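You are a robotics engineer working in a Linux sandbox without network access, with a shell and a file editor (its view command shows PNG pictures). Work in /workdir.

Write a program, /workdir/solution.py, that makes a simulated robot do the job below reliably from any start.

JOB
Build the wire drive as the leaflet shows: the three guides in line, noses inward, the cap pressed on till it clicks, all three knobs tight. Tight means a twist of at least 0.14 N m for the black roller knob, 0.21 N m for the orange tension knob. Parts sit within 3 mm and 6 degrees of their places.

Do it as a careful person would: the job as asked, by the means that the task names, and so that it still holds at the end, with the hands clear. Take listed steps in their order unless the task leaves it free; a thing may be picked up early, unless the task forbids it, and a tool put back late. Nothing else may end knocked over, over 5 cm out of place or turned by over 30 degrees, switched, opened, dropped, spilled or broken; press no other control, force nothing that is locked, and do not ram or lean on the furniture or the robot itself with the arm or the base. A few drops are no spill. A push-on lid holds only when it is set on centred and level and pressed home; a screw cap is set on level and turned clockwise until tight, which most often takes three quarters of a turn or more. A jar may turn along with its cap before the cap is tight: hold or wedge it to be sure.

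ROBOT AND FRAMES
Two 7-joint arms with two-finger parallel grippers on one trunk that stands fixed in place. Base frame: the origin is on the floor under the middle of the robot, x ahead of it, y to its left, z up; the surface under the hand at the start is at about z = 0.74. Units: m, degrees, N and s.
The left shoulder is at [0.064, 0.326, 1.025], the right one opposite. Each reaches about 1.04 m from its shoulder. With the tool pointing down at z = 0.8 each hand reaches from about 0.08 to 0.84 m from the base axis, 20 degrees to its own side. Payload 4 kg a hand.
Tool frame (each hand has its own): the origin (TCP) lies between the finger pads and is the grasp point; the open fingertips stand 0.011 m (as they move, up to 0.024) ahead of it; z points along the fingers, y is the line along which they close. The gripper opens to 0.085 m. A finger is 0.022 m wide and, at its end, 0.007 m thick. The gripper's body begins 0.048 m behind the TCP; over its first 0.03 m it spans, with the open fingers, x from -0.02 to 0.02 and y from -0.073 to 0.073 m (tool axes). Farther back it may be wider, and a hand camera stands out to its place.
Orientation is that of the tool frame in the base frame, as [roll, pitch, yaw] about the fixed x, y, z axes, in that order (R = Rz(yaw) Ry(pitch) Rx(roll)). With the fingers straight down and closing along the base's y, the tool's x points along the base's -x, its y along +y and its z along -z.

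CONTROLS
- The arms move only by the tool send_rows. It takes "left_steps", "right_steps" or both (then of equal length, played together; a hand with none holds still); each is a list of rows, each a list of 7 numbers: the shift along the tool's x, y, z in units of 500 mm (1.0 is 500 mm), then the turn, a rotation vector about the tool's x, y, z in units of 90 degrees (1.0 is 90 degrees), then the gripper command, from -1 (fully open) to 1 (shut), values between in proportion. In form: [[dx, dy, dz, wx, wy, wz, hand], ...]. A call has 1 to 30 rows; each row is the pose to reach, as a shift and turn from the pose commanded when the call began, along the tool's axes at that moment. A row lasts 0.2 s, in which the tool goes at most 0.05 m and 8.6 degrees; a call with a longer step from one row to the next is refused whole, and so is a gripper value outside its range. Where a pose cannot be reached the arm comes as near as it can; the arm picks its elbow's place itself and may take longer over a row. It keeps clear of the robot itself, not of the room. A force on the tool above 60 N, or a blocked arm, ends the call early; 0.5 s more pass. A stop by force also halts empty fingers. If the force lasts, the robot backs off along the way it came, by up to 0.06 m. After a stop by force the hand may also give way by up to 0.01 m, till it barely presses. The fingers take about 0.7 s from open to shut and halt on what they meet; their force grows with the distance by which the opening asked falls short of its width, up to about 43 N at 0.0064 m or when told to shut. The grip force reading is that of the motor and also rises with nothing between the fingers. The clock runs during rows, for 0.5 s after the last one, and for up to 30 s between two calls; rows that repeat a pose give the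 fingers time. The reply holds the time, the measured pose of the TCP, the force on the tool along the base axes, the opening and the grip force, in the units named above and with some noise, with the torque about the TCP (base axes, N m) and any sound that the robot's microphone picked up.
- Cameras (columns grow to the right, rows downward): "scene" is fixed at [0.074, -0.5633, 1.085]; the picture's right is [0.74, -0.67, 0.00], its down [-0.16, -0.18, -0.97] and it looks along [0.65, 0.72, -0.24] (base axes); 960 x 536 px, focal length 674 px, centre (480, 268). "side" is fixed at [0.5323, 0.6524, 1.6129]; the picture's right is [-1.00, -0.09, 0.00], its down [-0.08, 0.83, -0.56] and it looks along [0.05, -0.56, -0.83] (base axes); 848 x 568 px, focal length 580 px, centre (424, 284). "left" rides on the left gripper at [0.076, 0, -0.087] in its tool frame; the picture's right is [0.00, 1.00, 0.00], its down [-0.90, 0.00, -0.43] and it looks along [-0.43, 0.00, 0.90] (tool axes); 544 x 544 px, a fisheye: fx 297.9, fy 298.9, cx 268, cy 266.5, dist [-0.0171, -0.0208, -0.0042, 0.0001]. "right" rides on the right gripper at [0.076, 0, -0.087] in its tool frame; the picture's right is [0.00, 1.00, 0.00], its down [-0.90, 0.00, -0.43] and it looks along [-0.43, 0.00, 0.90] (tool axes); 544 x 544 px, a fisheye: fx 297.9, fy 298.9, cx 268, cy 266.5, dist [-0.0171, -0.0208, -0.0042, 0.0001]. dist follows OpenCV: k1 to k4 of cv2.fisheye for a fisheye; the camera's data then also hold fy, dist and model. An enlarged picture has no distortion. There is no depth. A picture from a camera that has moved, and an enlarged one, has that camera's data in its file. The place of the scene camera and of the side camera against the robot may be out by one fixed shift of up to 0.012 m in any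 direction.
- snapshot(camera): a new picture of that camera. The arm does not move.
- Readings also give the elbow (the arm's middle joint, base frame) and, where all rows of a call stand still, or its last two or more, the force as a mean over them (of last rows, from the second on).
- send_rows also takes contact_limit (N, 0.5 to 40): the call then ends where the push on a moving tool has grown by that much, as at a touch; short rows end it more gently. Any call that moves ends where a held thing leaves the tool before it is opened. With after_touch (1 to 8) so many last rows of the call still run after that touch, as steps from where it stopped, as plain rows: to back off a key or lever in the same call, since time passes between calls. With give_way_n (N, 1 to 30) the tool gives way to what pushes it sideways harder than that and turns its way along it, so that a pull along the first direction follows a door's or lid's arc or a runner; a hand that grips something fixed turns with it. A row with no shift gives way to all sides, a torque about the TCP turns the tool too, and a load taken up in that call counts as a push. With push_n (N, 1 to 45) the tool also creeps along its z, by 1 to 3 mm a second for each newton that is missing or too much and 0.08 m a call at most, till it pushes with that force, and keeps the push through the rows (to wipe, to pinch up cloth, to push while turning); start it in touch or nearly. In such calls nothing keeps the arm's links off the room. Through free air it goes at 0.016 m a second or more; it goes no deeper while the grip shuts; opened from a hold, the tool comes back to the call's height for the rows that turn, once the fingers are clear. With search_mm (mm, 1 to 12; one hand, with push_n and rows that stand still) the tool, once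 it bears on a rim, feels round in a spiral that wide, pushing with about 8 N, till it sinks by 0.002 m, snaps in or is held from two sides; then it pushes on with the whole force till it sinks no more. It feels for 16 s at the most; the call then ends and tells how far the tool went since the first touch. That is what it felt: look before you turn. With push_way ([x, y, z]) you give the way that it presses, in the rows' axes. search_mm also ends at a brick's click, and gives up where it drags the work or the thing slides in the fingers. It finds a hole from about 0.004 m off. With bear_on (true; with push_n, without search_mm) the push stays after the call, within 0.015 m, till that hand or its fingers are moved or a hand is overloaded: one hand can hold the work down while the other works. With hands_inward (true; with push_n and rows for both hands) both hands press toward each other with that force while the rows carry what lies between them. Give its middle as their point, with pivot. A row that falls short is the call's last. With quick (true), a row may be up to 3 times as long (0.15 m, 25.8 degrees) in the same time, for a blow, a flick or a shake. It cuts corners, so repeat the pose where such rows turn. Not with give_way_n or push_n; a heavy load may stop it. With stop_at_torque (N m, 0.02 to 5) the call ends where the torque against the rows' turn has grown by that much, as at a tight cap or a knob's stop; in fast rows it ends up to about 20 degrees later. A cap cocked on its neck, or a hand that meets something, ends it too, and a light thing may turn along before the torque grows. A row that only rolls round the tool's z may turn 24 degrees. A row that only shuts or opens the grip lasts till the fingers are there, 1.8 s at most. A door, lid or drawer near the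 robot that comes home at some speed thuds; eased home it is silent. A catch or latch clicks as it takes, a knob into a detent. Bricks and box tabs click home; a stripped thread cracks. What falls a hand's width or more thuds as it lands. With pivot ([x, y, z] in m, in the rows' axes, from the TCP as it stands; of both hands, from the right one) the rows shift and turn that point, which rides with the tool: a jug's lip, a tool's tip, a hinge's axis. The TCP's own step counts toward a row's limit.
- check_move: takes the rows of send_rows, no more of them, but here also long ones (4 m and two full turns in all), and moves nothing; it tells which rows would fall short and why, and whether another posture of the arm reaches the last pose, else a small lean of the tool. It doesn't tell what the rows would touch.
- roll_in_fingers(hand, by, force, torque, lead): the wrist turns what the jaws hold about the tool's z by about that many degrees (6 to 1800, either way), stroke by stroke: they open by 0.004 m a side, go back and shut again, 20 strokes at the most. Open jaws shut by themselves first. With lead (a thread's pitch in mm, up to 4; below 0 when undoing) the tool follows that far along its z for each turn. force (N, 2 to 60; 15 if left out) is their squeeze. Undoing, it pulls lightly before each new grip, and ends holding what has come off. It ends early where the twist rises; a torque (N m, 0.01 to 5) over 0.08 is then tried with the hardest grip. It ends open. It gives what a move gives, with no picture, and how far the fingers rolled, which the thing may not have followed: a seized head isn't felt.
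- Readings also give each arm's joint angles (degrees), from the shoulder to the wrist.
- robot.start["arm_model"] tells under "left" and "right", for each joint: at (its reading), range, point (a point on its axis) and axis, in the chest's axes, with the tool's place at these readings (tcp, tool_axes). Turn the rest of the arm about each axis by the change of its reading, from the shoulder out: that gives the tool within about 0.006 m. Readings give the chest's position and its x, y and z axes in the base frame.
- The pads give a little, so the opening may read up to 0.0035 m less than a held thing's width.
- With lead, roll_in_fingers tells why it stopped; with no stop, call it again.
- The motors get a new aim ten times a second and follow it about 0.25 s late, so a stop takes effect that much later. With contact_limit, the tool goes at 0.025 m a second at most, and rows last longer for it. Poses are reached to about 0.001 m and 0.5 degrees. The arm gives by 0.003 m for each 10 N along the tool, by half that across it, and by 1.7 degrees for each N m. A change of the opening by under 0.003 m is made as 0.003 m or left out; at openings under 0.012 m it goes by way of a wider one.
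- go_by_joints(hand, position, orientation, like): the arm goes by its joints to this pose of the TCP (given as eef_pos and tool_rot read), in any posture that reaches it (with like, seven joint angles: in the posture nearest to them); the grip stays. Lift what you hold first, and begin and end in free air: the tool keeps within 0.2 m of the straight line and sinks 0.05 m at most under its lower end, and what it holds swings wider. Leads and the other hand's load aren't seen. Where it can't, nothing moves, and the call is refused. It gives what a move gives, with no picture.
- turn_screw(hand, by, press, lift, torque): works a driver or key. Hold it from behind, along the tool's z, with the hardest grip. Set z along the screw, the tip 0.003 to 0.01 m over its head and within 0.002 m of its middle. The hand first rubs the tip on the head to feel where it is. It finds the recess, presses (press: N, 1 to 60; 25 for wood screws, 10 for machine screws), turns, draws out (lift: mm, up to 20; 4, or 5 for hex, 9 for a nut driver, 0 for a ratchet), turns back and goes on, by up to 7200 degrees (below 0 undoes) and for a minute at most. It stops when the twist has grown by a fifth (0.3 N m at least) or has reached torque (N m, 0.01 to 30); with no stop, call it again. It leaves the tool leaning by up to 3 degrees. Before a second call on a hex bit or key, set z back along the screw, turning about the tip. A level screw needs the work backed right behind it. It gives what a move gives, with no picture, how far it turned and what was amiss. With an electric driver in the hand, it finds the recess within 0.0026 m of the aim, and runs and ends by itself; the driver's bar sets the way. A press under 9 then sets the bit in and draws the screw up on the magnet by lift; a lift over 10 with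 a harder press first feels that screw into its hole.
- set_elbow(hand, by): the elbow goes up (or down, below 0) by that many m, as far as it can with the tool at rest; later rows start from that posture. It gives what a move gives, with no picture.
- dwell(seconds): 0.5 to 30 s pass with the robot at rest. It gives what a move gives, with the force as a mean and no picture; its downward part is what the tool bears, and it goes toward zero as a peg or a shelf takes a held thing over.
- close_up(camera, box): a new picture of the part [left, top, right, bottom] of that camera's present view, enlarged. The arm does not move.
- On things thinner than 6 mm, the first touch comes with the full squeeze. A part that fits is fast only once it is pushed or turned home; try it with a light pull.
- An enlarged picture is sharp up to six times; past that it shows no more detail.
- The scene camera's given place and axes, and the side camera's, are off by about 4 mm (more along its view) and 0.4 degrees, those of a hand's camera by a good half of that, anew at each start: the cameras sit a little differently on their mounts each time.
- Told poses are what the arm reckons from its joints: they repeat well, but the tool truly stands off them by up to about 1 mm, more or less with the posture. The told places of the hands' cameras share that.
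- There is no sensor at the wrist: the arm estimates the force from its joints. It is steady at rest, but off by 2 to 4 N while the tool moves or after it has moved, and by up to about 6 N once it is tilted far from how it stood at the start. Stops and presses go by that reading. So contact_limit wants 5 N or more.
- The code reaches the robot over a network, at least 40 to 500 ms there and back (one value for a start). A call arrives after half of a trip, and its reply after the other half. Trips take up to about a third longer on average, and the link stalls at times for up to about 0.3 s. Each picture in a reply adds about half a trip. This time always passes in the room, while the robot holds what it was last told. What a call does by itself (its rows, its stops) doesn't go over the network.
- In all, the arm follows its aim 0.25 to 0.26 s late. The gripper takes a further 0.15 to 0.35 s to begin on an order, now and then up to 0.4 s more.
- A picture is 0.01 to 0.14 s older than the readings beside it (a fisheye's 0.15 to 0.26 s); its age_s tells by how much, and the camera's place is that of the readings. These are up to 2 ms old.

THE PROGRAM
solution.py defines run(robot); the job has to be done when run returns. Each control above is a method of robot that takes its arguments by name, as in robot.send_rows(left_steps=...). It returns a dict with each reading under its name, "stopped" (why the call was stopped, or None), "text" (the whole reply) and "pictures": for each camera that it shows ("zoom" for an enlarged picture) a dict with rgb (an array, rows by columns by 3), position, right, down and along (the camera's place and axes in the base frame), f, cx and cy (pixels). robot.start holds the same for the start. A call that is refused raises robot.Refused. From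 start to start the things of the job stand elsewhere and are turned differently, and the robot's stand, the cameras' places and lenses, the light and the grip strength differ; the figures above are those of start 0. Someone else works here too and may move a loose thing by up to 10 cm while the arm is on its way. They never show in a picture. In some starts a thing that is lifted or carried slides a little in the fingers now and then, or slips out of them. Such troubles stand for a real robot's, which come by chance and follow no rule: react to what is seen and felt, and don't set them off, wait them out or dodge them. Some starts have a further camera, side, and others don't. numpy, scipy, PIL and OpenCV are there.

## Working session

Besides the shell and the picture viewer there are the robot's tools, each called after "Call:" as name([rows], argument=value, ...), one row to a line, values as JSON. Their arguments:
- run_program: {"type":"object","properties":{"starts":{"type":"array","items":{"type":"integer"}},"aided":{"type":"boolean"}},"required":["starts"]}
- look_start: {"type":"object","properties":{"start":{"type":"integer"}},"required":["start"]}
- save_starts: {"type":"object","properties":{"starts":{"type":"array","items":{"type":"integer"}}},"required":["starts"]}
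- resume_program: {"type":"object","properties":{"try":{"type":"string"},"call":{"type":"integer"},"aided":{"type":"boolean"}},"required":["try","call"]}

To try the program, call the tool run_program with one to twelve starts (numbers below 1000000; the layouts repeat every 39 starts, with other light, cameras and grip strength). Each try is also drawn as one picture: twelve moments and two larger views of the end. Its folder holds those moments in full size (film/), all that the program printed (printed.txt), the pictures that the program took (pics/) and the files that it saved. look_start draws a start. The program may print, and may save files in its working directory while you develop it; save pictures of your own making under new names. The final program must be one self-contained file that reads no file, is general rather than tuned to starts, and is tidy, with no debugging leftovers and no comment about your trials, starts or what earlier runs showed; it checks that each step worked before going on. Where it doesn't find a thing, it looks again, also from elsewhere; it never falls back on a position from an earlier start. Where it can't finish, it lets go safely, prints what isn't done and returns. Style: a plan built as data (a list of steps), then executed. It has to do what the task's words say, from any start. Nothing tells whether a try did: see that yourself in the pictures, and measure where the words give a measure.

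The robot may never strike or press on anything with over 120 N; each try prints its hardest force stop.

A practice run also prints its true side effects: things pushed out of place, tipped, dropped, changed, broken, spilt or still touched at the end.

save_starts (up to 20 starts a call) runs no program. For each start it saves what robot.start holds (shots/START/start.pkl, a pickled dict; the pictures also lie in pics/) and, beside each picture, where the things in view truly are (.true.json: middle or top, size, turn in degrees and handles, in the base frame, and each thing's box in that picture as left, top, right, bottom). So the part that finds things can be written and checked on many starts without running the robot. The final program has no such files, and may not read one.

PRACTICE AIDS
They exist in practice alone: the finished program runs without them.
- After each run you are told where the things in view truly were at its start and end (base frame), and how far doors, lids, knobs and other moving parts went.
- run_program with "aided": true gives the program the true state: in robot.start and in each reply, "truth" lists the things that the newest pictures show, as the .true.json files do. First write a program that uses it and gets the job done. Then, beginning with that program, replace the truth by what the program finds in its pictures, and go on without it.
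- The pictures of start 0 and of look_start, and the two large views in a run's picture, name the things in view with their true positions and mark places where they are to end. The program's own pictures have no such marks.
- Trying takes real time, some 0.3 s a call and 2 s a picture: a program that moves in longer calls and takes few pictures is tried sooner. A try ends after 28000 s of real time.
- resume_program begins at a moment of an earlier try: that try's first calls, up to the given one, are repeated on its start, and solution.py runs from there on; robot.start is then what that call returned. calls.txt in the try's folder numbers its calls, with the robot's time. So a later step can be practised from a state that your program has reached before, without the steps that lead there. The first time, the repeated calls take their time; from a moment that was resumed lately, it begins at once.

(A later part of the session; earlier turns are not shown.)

Call:
run_program(starts=[20,21,22,23,24,25,26,27,28,29])

```text
start 20: the program ran to its end; ended at 989 s after 509 calls; force stops 0; side effects: none; picture: runs/037_start20/film.png
truly, at the start (base frame, m): wire drive base middle [0.701, 0.114, 0.798], turned 90.0 degrees; brass pinion middle [0.587, 0.2, 0.745], turned -179.0 degrees; white centre guide middle [0.777, 0.581, 0.755], turned 55.0 degrees; black drive gear middle [0.577, 0.322, 0.751], turned -178.0 degrees; grooved feed roller middle [0.502, 0.296, 0.746], turned -126.0 degrees; geared pressure roller middle [0.715, -0.204, 0.751], turned 138.0 degrees; black drive gear middle [0.733, 0.291, 0.751], turned 113.0 degrees; grooved feed roller middle [0.821, 0.29, 0.746], turned 22.0 degrees; geared pressure roller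 middle [0.728, -0.071, 0.751], turned -165.0 degrees; blue inlet guide middle [0.673, 0.308, 0.756], turned -12.0 degrees; brass outlet guide middle [0.624, -0.067, 0.756], turned -17.0 degrees; red pressure bridge middle [0.553, 0.028, 0.75], turned 56.0 degrees; yellow shaft cap middle [0.489, 0.492, 0.748], turned 140.0 degrees; black roller knob middle [0.806, 0.105, 0.751], turned 151.0 degrees; black roller knob middle [0.563, 0.39, 0.751], turned -174.0 degrees; orange tension knob middle [0.731, -0.142, 0.757], turned -27.0 degrees
truly, at the end (base frame, m): wire drive base middle [0.701, 0.114, 0.798], turned 90.0 degrees; brass pinion middle [0.739, 0.113, 0.823], turned -142.0 degrees; white centre guide middle [0.703, 0.114, 0.833], turned 89.0 degrees; black drive gear middle [0.724, 0.144, 0.829], turned 162.0 degrees; grooved feed roller middle [0.724, 0.084, 0.834], turned -76.0 degrees; geared pressure roller middle [0.715, -0.204, 0.751], turned 138.0 degrees; black drive gear middle [0.723, 0.084, 0.829], turned 36.0 degrees; grooved feed roller middle [0.723, 0.144, 0.834], turned 43.0 degrees; geared pressure roller middle [0.728, -0.071, 0.751], turned -165.0 degrees; blue inlet guide middle [0.673, 0.308, 0.756], turned -12.0 degrees; brass outlet guide middle [0.624, -0.067, 0.756], turned -17.0 degrees; red pressure bridge middle [0.553, 0.028, 0.75], turned 56.0 degrees; yellow shaft cap middle [0.739, 0.114, 0.837], turned -10.0 degrees; black roller knob middle [0.806, 0.105, 0.751], turned 151.0 degrees; black roller knob middle [0.723, 0.084, 0.852], turned 98.0 degrees; orange tension knob middle [0.731, -0.142, 0.757], turned -27.0 degrees
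seat the grooved feed roller: the left hand was stopped in row 4 (left hand): the held thing left the tool; the commanded pose is now the measured one
Stopped: no hand can get at the black roller knob.
Not done: seat the black roller knob, screw the black roller knob, seat the geared pressure roller, seat the geared pressure roller, seat the blue inlet guide, seat the brass outlet guide, seat the red pressure bridge, seat the orange tension knob, screw the orange tension knob.

start 21: the program ran to its end; ended at 1525 s after 677 calls; force stops 0; side effects: none; picture: runs/037_start21/film.png
truly, at the start (base frame, m): wire drive base middle [0.614, 0.149, 0.798], turned 73.0 degrees; brass pinion middle [0.384, 0.374, 0.745], turned 143.0 degrees; white centre guide middle [0.443, 0.202, 0.755], turned 114.0 degrees; black drive gear middle [0.619, 0.484, 0.751], turned 77.0 degrees; grooved feed roller middle [0.469, 0.615, 0.746], turned -5.0 degrees; geared pressure roller middle [0.746, -0.098, 0.751], turned 123.0 degrees; black drive gear middle [0.372, 0.197, 0.751], turned 115.0 degrees; grooved feed roller middle [0.665, 0.383, 0.746], turned -102.0 degrees; geared pressure roller middle [0.579, -0.218, 0.751], turned 133.0 degrees; blue inlet guide middle [0.493, 0.362, 0.756], turned -56.0 degrees; brass outlet guide middle [0.525, -0.055, 0.756], turned -126.0 degrees; red pressure bridge middle [0.465, -0.154, 0.75], turned 25.0 degrees; yellow shaft cap middle [0.479, 0.051, 0.748], turned 140.0 degrees; black roller knob middle [0.411, 0.445, 0.751], turned -149.0 degrees; black roller knob middle [0.479, 0.53, 0.751], turned 136.0 degrees; orange tension knob middle [0.393, 0.084, 0.757], turned -127.0 degrees
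truly, at the end (base frame, m): wire drive base middle [0.614, 0.149, 0.798], turned 73.0 degrees; brass pinion middle [0.651, 0.138, 0.823], turned 99.0 degrees; white centre guide middle [0.616, 0.148, 0.833], turned 72.0 degrees; black drive gear middle [0.626, 0.114, 0.829], turned 28.0 degrees; grooved feed roller middle [0.626, 0.115, 0.834], turned -22.0 degrees; geared pressure roller middle [0.606, 0.183, 0.829], turned 136.0 degrees; black drive gear middle [0.644, 0.172, 0.829], turned -178.0 degrees; grooved feed roller middle [0.644, 0.172, 0.834], turned -170.0 degrees; geared pressure roller middle [0.588, 0.126, 0.829], turned -171.0 degrees; blue inlet guide middle [0.598, 0.089, 0.834], turned 73.0 degrees; brass outlet guide middle [0.634, 0.208, 0.834], turned -107.0 degrees; red pressure bridge middle [0.581, 0.16, 0.851], turned 73.0 degrees; yellow shaft cap middle [0.651, 0.138, 0.836], turned 153.0 degrees; black roller knob middle [0.644, 0.171, 0.852], turned -17.0 degrees; black roller knob middle [0.626, 0.114, 0.852], turned 71.0 degrees; orange tension knob middle [0.566, 0.164, 0.866], turned -129.0 degrees
seat the black drive gear: it does not stand as it seemed to
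The wire drive is built.

start 22: the program ran to its end; ended at 1501 s after 654 calls; force stops 0; side effects: none; picture: runs/037_start22/film.png
truly, at the start (base frame, m): wire drive base middle [0.556, 0.019, 0.798], turned -104.0 degrees; brass pinion middle [0.663, 0.412, 0.745], turned -168.0 degrees; white centre guide middle [0.482, 0.18, 0.755], turned 106.0 degrees; black drive gear middle [0.802, 0.284, 0.751], turned 110.0 degrees; grooved feed roller middle [0.707, 0.485, 0.746], turned -136.0 degrees; geared pressure roller middle [0.589, -0.142, 0.751], turned 166.0 degrees; black drive gear middle [0.504, 0.383, 0.751], turned -79.0 degrees; grooved feed roller middle [0.702, 0.101, 0.746], turned -31.0 degrees; geared pressure roller middle [0.524, -0.263, 0.751], turned -143.0 degrees; blue inlet guide middle [0.386, -0.125, 0.756], turned -57.0 degrees; brass outlet guide middle [0.392, -0.181, 0.756], turned -42.0 degrees; red pressure bridge middle [0.664, -0.198, 0.75], turned 96.0 degrees; yellow shaft cap middle [0.397, 0.069, 0.748], turned -85.0 degrees; black roller knob middle [0.379, 0.396, 0.751], turned -25.0 degrees; black roller knob middle [0.807, 0.356, 0.751], turned 166.0 degrees; orange tension knob middle [0.527, -0.123, 0.757], turned 90.0 degrees
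truly, at the end (base frame, m): wire drive base middle [0.556, 0.019, 0.798], turned -104.0 degrees; brass pinion middle [0.519, 0.028, 0.823], turned 166.0 degrees; white centre guide middle [0.553, 0.019, 0.833], turned 77.0 degrees; black drive gear middle [0.527, -0.005, 0.829], turned 67.0 degrees; grooved feed roller middle [0.541, 0.053, 0.834], turned -170.0 degrees; geared pressure roller middle [0.581, 0.043, 0.829], turned -131.0 degrees; black drive gear middle [0.541, 0.053, 0.829], turned -176.0 degrees; grooved feed roller middle [0.527, -0.005, 0.834], turned -125.0 degrees; geared pressure roller middle [0.566, -0.015, 0.829], turned -131.0 degrees; blue inlet guide middle [0.569, 0.08, 0.834], turned -105.0 degrees; brass outlet guide middle [0.538, -0.042, 0.834], turned 76.0 degrees; red pressure bridge middle [0.589, 0.01, 0.851], turned -104.0 degrees; yellow shaft cap middle [0.519, 0.028, 0.837], turned -79.0 degrees; black roller knob middle [0.542, 0.053, 0.852], turned 33.0 degrees; black roller knob middle [0.527, -0.005, 0.852], turned -105.0 degrees; orange tension knob middle [0.604, 0.006, 0.866], turned -88.0 degrees
The wire drive is built.

start 23: the program ran to its end; ended at 1525 s after 765 calls; force stops 0; side effects: none; picture: runs/037_start23/film.png
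truly, at the start (base frame, m): wire drive base middle [0.727, 0.168, 0.798], turned -91.0 degrees; brass pinion middle [0.842, 0.138, 0.745], turned -176.0 degrees; white centre guide middle [0.823, 0.3, 0.755], turned 30.0 degrees; black drive gear middle [0.623, 0.314, 0.751], turned -37.0 degrees; grooved feed roller middle [0.766, 0.335, 0.746], turned -107.0 degrees; geared pressure roller middle [0.787, 0.019, 0.751], turned 150.0 degrees; black drive gear middle [0.54, 0.268, 0.751], turned -149.0 degrees; grooved feed roller middle [0.659, 0.477, 0.746], turned 161.0 degrees; geared pressure roller middle [0.635, -0.079, 0.751], turned 102.0 degrees; blue inlet guide middle [0.554, -0.174, 0.756], turned -2.0 degrees; brass outlet guide middle [0.533, -0.237, 0.756], turned 28.0 degrees; red pressure bridge middle [0.578, 0.169, 0.75], turned 136.0 degrees; yellow shaft cap middle [0.75, 0.48, 0.748], turned -78.0 degrees; black roller knob middle [0.562, 0.389, 0.751], turned 13.0 degrees; black roller knob middle [0.549, 0.444, 0.751], turned 64.0 degrees; orange tension knob middle [0.682, -0.158, 0.757], turned 106.0 degrees
truly, at the end (base frame, m): wire drive base middle [0.727, 0.168, 0.798], turned -92.0 degrees; brass pinion middle [0.689, 0.168, 0.823], turned -149.0 degrees; white centre guide middle [0.725, 0.168, 0.833], turned -93.0 degrees; black drive gear middle [0.705, 0.198, 0.829], turned -46.0 degrees; grooved feed roller middle [0.704, 0.138, 0.834], turned -157.0 degrees; geared pressure roller middle [0.744, 0.137, 0.829], turned -173.0 degrees; black drive gear middle [0.704, 0.138, 0.829], turned 179.0 degrees; grooved feed roller middle [0.706, 0.198, 0.834], turned 124.0 degrees; geared pressure roller middle [0.746, 0.197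, 0.829], turned -172.0 degrees; blue inlet guide middle [0.727, 0.23, 0.834], turned -91.0 degrees; brass outlet guide middle [0.723, 0.105, 0.834], turned 88.0 degrees; red pressure bridge middle [0.761, 0.167, 0.851], turned -92.0 degrees; yellow shaft cap middle [0.689, 0.169, 0.837], turned -100.0 degrees; black roller knob middle [0.704, 0.138, 0.852], turned 142.0 degrees; black roller knob middle [0.706, 0.198, 0.852], turned -136.0 degrees; orange tension knob middle [0.777, 0.166, 0.866], turned 96.0 degrees
seat the white centre guide: it has slid in the fingers
seat the brass outlet guide: the left hand was stopped in row 10 (left hand): the held thing left the tool; the commanded pose is now the measured one
The wire drive is built.

start 24: the program ran to its end; ended at 1610 s after 731 calls; force stops 0; side effects: none; picture: runs/037_start24/film.png
truly, at the start (base frame, m): wire drive base middle [0.662, 0.106, 0.798], turned -90.0 degrees; brass pinion middle [0.654, 0.269, 0.745], turned -26.0 degrees; white centre guide middle [0.664, 0.316, 0.755], turned 73.0 degrees; black drive gear middle [0.491, 0.505, 0.751], turned -99.0 degrees; grooved feed roller middle [0.538, 0.218, 0.746], turned -19.0 degrees; geared pressure roller middle [0.532, -0.291, 0.751], turned 121.0 degrees; black drive gear middle [0.758, 0.447, 0.751], turned -115.0 degrees; grooved feed roller middle [0.538, 0.299, 0.746], turned 177.0 degrees; geared pressure roller middle [0.588, -0.122, 0.751], turned 124.0 degrees; blue inlet guide middle [0.708, -0.334, 0.756], turned -5.0 degrees; brass outlet guide middle [0.562, -0.057, 0.756], turned 118.0 degrees; red pressure bridge middle [0.517, 0.09, 0.75], turned 39.0 degrees; yellow shaft cap middle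 [0.602, 0.247, 0.748], turned 108.0 degrees; black roller knob middle [0.705, 0.376, 0.751], turned -157.0 degrees; black roller knob middle [0.604, 0.454, 0.751], turned 141.0 degrees; orange tension knob middle [0.798, -0.143, 0.757], turned -168.0 degrees
truly, at the end (base frame, m): wire drive base middle [0.662, 0.106, 0.798], turned -90.0 degrees; brass pinion middle [0.624, 0.106, 0.823], turned -26.0 degrees; white centre guide middle [0.659, 0.106, 0.833], turned 92.0 degrees; black drive gear middle [0.64, 0.136, 0.829], turned -143.0 degrees; grooved feed roller middle [0.64, 0.136, 0.834], turned -19.0 degrees; geared pressure roller middle [0.68, 0.076, 0.829], turned 153.0 degrees; black drive gear middle [0.64, 0.076, 0.829], turned -144.0 degrees; grooved feed roller middle [0.64, 0.075, 0.834], turned 116.0 degrees; geared pressure roller middle [0.679, 0.136, 0.829], turned -135.0 degrees; blue inlet guide middle [0.66, 0.169, 0.834], turned -90.0 degrees; brass outlet guide middle [0.66, 0.044, 0.834], turned 89.0 degrees; red pressure bridge middle [0.696, 0.106, 0.851], turned -90.0 degrees; yellow shaft cap middle [0.624, 0.106, 0.836], turned 102.0 degrees; black roller knob middle [0.64, 0.136, 0.852], turned 1.0 degrees; black roller knob middle [0.64, 0.076, 0.852], turned -90.0 degrees; orange tension knob middle [0.712, 0.106, 0.866], turned 176.0 degrees
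seat the blue inlet guide: the fingers did not close on it as they should
seat the blue inlet guide: it has slid in the fingers
The wire drive is built.

start 25: the program ran to its end; ended at 1402 s after 655 calls; force stops 0; side effects: none; picture: runs/037_start25/film.png
truly, at the start (base frame, m): wire drive base middle [0.573, -0.05, 0.798], turned -90.0 degrees; brass pinion middle [0.592, 0.155, 0.745], turned -80.0 degrees; white centre guide middle [0.639, 0.128, 0.755], turned -123.0 degrees; black drive gear middle [0.707, -0.07, 0.751], turned 142.0 degrees; grooved feed roller middle [0.427, 0.003, 0.746], turned 174.0 degrees; geared pressure roller middle [0.365, -0.113, 0.751], turned 86.0 degrees; black drive gear middle [0.681, 0.031, 0.751], turned 103.0 degrees; grooved feed roller middle [0.479, 0.281, 0.746], turned -145.0 degrees; geared pressure roller middle [0.462, -0.265, 0.751], turned -126.0 degrees; blue inlet guide middle [0.468, -0.187, 0.756], turned 9.0 degrees; brass outlet guide middle [0.737, -0.332, 0.756], turned -68.0 degrees; red pressure bridge middle [0.424, -0.365, 0.75], turned 36.0 degrees; yellow shaft cap middle [0.445, 0.172, 0.748], turned 83.0 degrees; black roller knob middle [0.451, 0.078, 0.751], turned 116.0 degrees; black roller knob middle [0.416, 0.408, 0.751], turned -116.0 degrees; orange tension knob middle [0.566, -0.189, 0.757], turned 91.0 degrees
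truly, at the end (base frame, m): wire drive base middle [0.573, -0.05, 0.798], turned -90.0 degrees; brass pinion middle [0.534, -0.05, 0.823], turned -64.0 degrees; white centre guide middle [0.57, -0.05, 0.833], turned -88.0 degrees; black drive gear middle [0.55, -0.02, 0.829], turned 99.0 degrees; grooved feed roller middle [0.551, -0.02, 0.834], turned 154.0 degrees; geared pressure roller middle [0.59, -0.08, 0.829], turned 85.0 degrees; black drive gear middle [0.55, -0.08, 0.829], turned 36.0 degrees; grooved feed roller middle [0.55, -0.08, 0.834], turned 145.0 degrees; geared pressure roller middle [0.59, -0.02, 0.829], turned -180.0 degrees; blue inlet guide middle [0.57, 0.012, 0.834], turned -90.0 degrees; brass outlet guide middle [0.57, -0.113, 0.834], turned 90.0 degrees; red pressure bridge middle [0.607, -0.05, 0.851], turned -90.0 degrees; yellow shaft cap middle [0.534, -0.05, 0.837], turned 63.0 degrees; black roller knob middle [0.55, -0.02, 0.852], turned -90.0 degrees; black roller knob middle [0.55, -0.08, 0.852], turned 0.0 degrees; orange tension knob middle [0.622, -0.05, 0.866], turned -71.0 degrees
seat the geared pressure roller: the right hand was stopped in row 5 (right hand): the held thing left the tool; the commanded pose is now the measured one
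The wire drive is built.

start 26: the program ran to its end; ended at 1369 s after 647 calls; force stops 0; side effects: none; picture: runs/037_start26/film.png
truly, at the start (base frame, m): wire drive base middle [0.513, 0.118, 0.798], turned 109.0 degrees; brass pinion middle [0.493, 0.383, 0.745], turned -74.0 degrees; white centre guide middle [0.671, 0.366, 0.755], turned -30.0 degrees; black drive gear middle [0.411, 0.484, 0.751], turned -60.0 degrees; grooved feed roller middle [0.62, -0.037, 0.746], turned 139.0 degrees; geared pressure roller middle [0.568, -0.105, 0.751], turned -171.0 degrees; black drive gear middle [0.417, 0.292, 0.751], turned 7.0 degrees; grooved feed roller middle [0.312, 0.347, 0.746], turned 28.0 degrees; geared pressure roller middle [0.444, -0.32, 0.751], turned -65.0 degrees; blue inlet guide middle [0.383, -0.251, 0.756], turned -5.0 degrees; brass outlet guide middle [0.654, -0.189, 0.756], turned 109.0 degrees; red pressure bridge middle [0.381, -0.08, 0.75], turned 34.0 degrees; yellow shaft cap middle [0.564, 0.396, 0.748], turned 91.0 degrees; black roller knob middle [0.321, 0.434, 0.751], turned -123.0 degrees; black roller knob middle [0.563, 0.558, 0.751], turned -98.0 degrees; orange tension knob middle [0.575, -0.369, 0.757], turned -99.0 degrees
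truly, at the end (base frame, m): wire drive base middle [0.513, 0.118, 0.798], turned 109.0 degrees; brass pinion middle [0.549, 0.13, 0.823], turned -71.0 degrees; white centre guide middle [0.515, 0.119, 0.833], turned -69.0 degrees; black drive gear middle [0.543, 0.096, 0.829], turned -107.0 degrees; grooved feed roller middle [0.543, 0.096, 0.834], turned 158.0 degrees; geared pressure roller middle [0.506, 0.083, 0.829], turned 117.0 degrees; black drive gear middle [0.524, 0.154, 0.829], turned -8.0 degrees; grooved feed roller middle [0.524, 0.153, 0.834], turned -63.0 degrees; geared pressure roller middle [0.486, 0.141, 0.829], turned 28.0 degrees; blue inlet guide middle [0.535, 0.059, 0.834], turned 109.0 degrees; brass outlet guide middle [0.495, 0.178, 0.834], turned -72.0 degrees; red pressure bridge middle [0.48, 0.107, 0.851], turned 108.0 degrees; yellow shaft cap middle [0.549, 0.13, 0.837], turned 60.0 degrees; black roller knob middle [0.524, 0.153, 0.852], turned -25.0 degrees; black roller knob middle [0.544, 0.096, 0.852], turned 18.0 degrees; orange tension knob middle [0.466, 0.102, 0.866], turned -18.0 degrees
The wire drive is built.

start 27: the program ran to its end; ended at 1475 s after 754 calls; force stops 0; side effects: none; picture: runs/037_start27/film.png
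truly, at the start (base frame, m): wire drive base middle [0.674, -0.038, 0.798], turned -109.0 degrees; brass pinion middle [0.832, 0.37, 0.745], turned -59.0 degrees; white centre guide middle [0.59, 0.298, 0.755], turned -81.0 degrees; black drive gear middle [0.658, 0.359, 0.751], turned 160.0 degrees; grooved feed roller middle [0.516, 0.339, 0.746], turned -108.0 degrees; geared pressure roller middle [0.469, -0.201, 0.751], turned -50.0 degrees; black drive gear middle [0.426, 0.239, 0.751], turned 114.0 degrees; grooved feed roller middle [0.581, 0.432, 0.746], turned -20.0 degrees; geared pressure roller middle [0.464, -0.061, 0.751], turned -71.0 degrees; blue inlet guide middle [0.572, 0.227, 0.756], turned 23.0 degrees; brass outlet guide middle [0.615, 0.152, 0.756], turned 74.0 degrees; red pressure bridge middle [0.469, 0.13, 0.75], turned -116.0 degrees; yellow shaft cap middle [0.686, 0.231, 0.748], turned 163.0 degrees; black roller knob middle [0.671, 0.275, 0.751], turned 78.0 degrees; black roller knob middle [0.511, 0.47, 0.751], turned 74.0 degrees; orange tension knob middle [0.769, -0.201, 0.757], turned -71.0 degrees
truly, at the end (base frame, m): wire drive base middle [0.683, -0.055, 0.798], turned -122.0 degrees; brass pinion middle [0.651, -0.035, 0.823], turned -20.0 degrees; white centre guide middle [0.681, -0.054, 0.833], turned -121.0 degrees; black drive gear middle [0.68, -0.018, 0.829], turned 94.0 degrees; grooved feed roller middle [0.649, -0.069, 0.834], turned 170.0 degrees; geared pressure roller middle [0.682, -0.09, 0.829], turned -77.0 degrees; black drive gear middle [0.648, -0.069, 0.829], turned 40.0 degrees; grooved feed roller middle [0.68, -0.018, 0.834], turned -43.0 degrees; geared pressure roller middle [0.714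, -0.039, 0.829], turned -51.0 degrees; blue inlet guide middle [0.714, -0.001, 0.834], turned -122.0 degrees; brass outlet guide middle [0.648, -0.107, 0.834], turned 58.0 degrees; red pressure bridge middle [0.712, -0.073, 0.85], turned -122.0 degrees; yellow shaft cap middle [0.651, -0.035, 0.837], turned 131.0 degrees; black roller knob middle [0.648, -0.069, 0.852], turned -166.0 degrees; black roller knob middle [0.68, -0.018, 0.852], turned 16.0 degrees; orange tension knob middle [0.725, -0.081, 0.87], turned 74.0 degrees
seat the brass pinion: it has slid in the fingers
The wire drive is built.

start 28: the program ran to its end; ended at 1709 s after 695 calls; force stops 0; side effects: none; picture: runs/037_start28/film.png
truly, at the start (base frame, m): wire drive base middle [0.662, 0.019, 0.798], turned -20.0 degrees; brass pinion middle [0.518, 0.289, 0.745], turned -19.0 degrees; white centre guide middle [0.446, 0.361, 0.755], turned -104.0 degrees; black drive gear middle [0.583, 0.381, 0.751], turned 91.0 degrees; grooved feed roller middle [0.633, 0.189, 0.746], turned -6.0 degrees; geared pressure roller middle [0.429, -0.077, 0.751], turned -65.0 degrees; black drive gear middle [0.431, 0.289, 0.751], turned -152.0 degrees; grooved feed roller middle [0.622, 0.606, 0.746], turned -81.0 degrees; geared pressure roller middle [0.452, 0.07, 0.751], turned -6.0 degrees; blue inlet guide middle [0.702, -0.113, 0.756], turned -166.0 degrees; brass outlet guide middle [0.504, 0.011, 0.756], turned -72.0 degrees; red pressure bridge middle [0.486, -0.195, 0.75], turned -6.0 degrees; yellow shaft cap middle [0.549, 0.45, 0.748], turned -97.0 degrees; black roller knob middle [0.757, 0.277, 0.751], turned -38.0 degrees; black roller knob middle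 [0.736, 0.212, 0.751], turned -92.0 degrees; orange tension knob middle [0.573, -0.21, 0.757], turned 50.0 degrees
truly, at the end (base frame, m): wire drive base middle [0.662, 0.019, 0.798], turned -20.0 degrees; brass pinion middle [0.65, -0.018, 0.823], turned -7.0 degrees; white centre guide middle [0.662, 0.017, 0.833], turned -18.0 degrees; black drive gear middle [0.626, 0.008, 0.829], turned 52.0 degrees; grooved feed roller middle [0.683, -0.012, 0.834], turned -66.0 degrees; geared pressure roller middle [0.697, 0.025, 0.829], turned -164.0 degrees; black drive gear middle [0.683, -0.012, 0.829], turned 178.0 degrees; grooved feed roller middle [0.626, 0.007, 0.834], turned -11.0 degrees; geared pressure roller middle [0.64, 0.045, 0.829], turned -19.0 degrees; blue inlet guide middle [0.602, 0.038, 0.834], turned -20.0 degrees; brass outlet guide middle [0.72, -0.005, 0.834], turned 160.0 degrees; red pressure bridge middle [0.674, 0.052, 0.851], turned -20.0 degrees; yellow shaft cap middle [0.649, -0.017, 0.837], turned -137.0 degrees; black roller knob middle [0.626, 0.008, 0.852], turned 28.0 degrees; black roller knob middle [0.683, -0.012, 0.852], turned 74.0 degrees; orange tension knob middle [0.679, 0.066, 0.866], turned -77.0 degrees
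seat the grooved feed roller: it does not stand as it seemed to
The wire drive is built.

start 29: the program ran to its end; ended at 1790 s after 748 calls; force stops 0; side effects: none; picture: runs/037_start29/film.png
truly, at the start (base frame, m): wire drive base middle [0.566, -0.166, 0.798], turned 72.0 degrees; brass pinion middle [0.434, 0.222, 0.745], turned -98.0 degrees; white centre guide middle [0.485, 0.186, 0.755], turned -36.0 degrees; black drive gear middle [0.745, 0.284, 0.751], turned -161.0 degrees; grooved feed roller middle [0.613, 0.015, 0.746], turned -140.0 degrees; geared pressure roller middle [0.507, -0.46, 0.751], turned 126.0 degrees; black drive gear middle [0.651, 0.259, 0.751], turned -8.0 degrees; grooved feed roller middle [0.495, 0.016, 0.746], turned 90.0 degrees; geared pressure roller middle [0.743, -0.193, 0.751], turned 106.0 degrees; blue inlet guide middle [0.691, -0.244, 0.756], turned -79.0 degrees; brass outlet guide middle [0.423, -0.181, 0.756], turned -143.0 degrees; red pressure bridge middle [0.704, 0.005, 0.75], turned 91.0 degrees; yellow shaft cap middle [0.622, 0.154, 0.748], turned 161.0 degrees; black roller knob middle [0.66, 0.092, 0.751], turned -41.0 degrees; black roller knob middle [0.463, 0.407, 0.751], turned -80.0 degrees; orange tension knob middle [0.69, -0.409, 0.757], turned -123.0 degrees
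truly, at the end (base frame, m): wire drive base middle [0.566, -0.166, 0.798], turned 72.0 degrees; brass pinion middle [0.603, -0.178, 0.823], turned -160.0 degrees; white centre guide middle [0.568, -0.167, 0.833], turned -107.0 degrees; black drive gear middle [0.578, -0.202, 0.829], turned -169.0 degrees; grooved feed roller middle [0.578, -0.202, 0.834], turned -168.0 degrees; geared pressure roller middle [0.54, -0.19, 0.829], turned -172.0 degrees; black drive gear middle [0.596, -0.144, 0.829], turned -53.0 degrees; grooved feed roller middle [0.596, -0.144, 0.834], turned -158.0 degrees; geared pressure roller middle [0.559, -0.132, 0.829], turned 117.0 degrees; blue inlet guide middle [0.549, -0.227, 0.834], turned 71.0 degrees; brass outlet guide middle [0.587, -0.108, 0.834], turned -108.0 degrees; red pressure bridge middle [0.533, -0.156, 0.851], turned 72.0 degrees; yellow shaft cap middle [0.602, -0.178, 0.837], turned 142.0 degrees; black roller knob middle [0.578, -0.202, 0.852], turned 72.0 degrees; black roller knob middle [0.596, -0.145, 0.852], turned -18.0 degrees; orange tension knob middle [0.519, -0.151, 0.866], turned 16.0 degrees
seat the brass pinion: the right hand was stopped in row 4 (right hand): the held thing left the tool; the commanded pose is now the measured one
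The wire drive is built.
```

```bash
cd /workdir; ls; wc -l src/*.py solution.py; ls runs | tail -15; ls runs/037_start27 runs/037_start20; cat runs/037_start27/printed.txt; cat runs/037_start20/printed.txt
```

```text
__pycache__
build.sh
dev
final_v1.py
g1.pkl
g1b.pkl
pics
runs
shots
solution.py
src
src_v1
src_v2
src_v3
src_v4
src_v5
src_v6
src_v7
src_v8
src_v9
start0
truth0.pkl
    91 src/a_head.py
   144 src/b_shape.py
   183 src/c_parts.py
   208 src/d_view.py
   120 src/d_wstray.py
   252 src/e_arm.py
   102 src/f_bench.py
    64 src/g_plan.py
   709 src/h_job.py
  1873 solution.py
  3746 total
034_start322
034_start323
034_start325
034_start331
036_start313
037_start20
037_start21
037_start22
037_start23
037_start24
037_start25
037_start26
037_start27
037_start28
037_start29
runs/037_start20:
calls.txt
film
film.png
pics
printed.txt
solution.py

runs/037_start27:
calls.txt
film
film.png
pics
printed.txt
solution.py
seat the brass pinion: it has slid in the fingers
The wire drive is built.
seat the grooved feed roller: the left hand was stopped in row 4 (left hand): the held thing left the tool; the commanded pose is now the measured one
Stopped: no hand can get at the black roller knob.
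Not done: seat the black roller knob, screw the black roller knob, seat the geared pressure roller, seat the geared pressure roller, seat the blue inlet guide, seat the brass outlet guide, seat the red pressure bridge, seat the orange tension knob, screw the orange tension knob.
```

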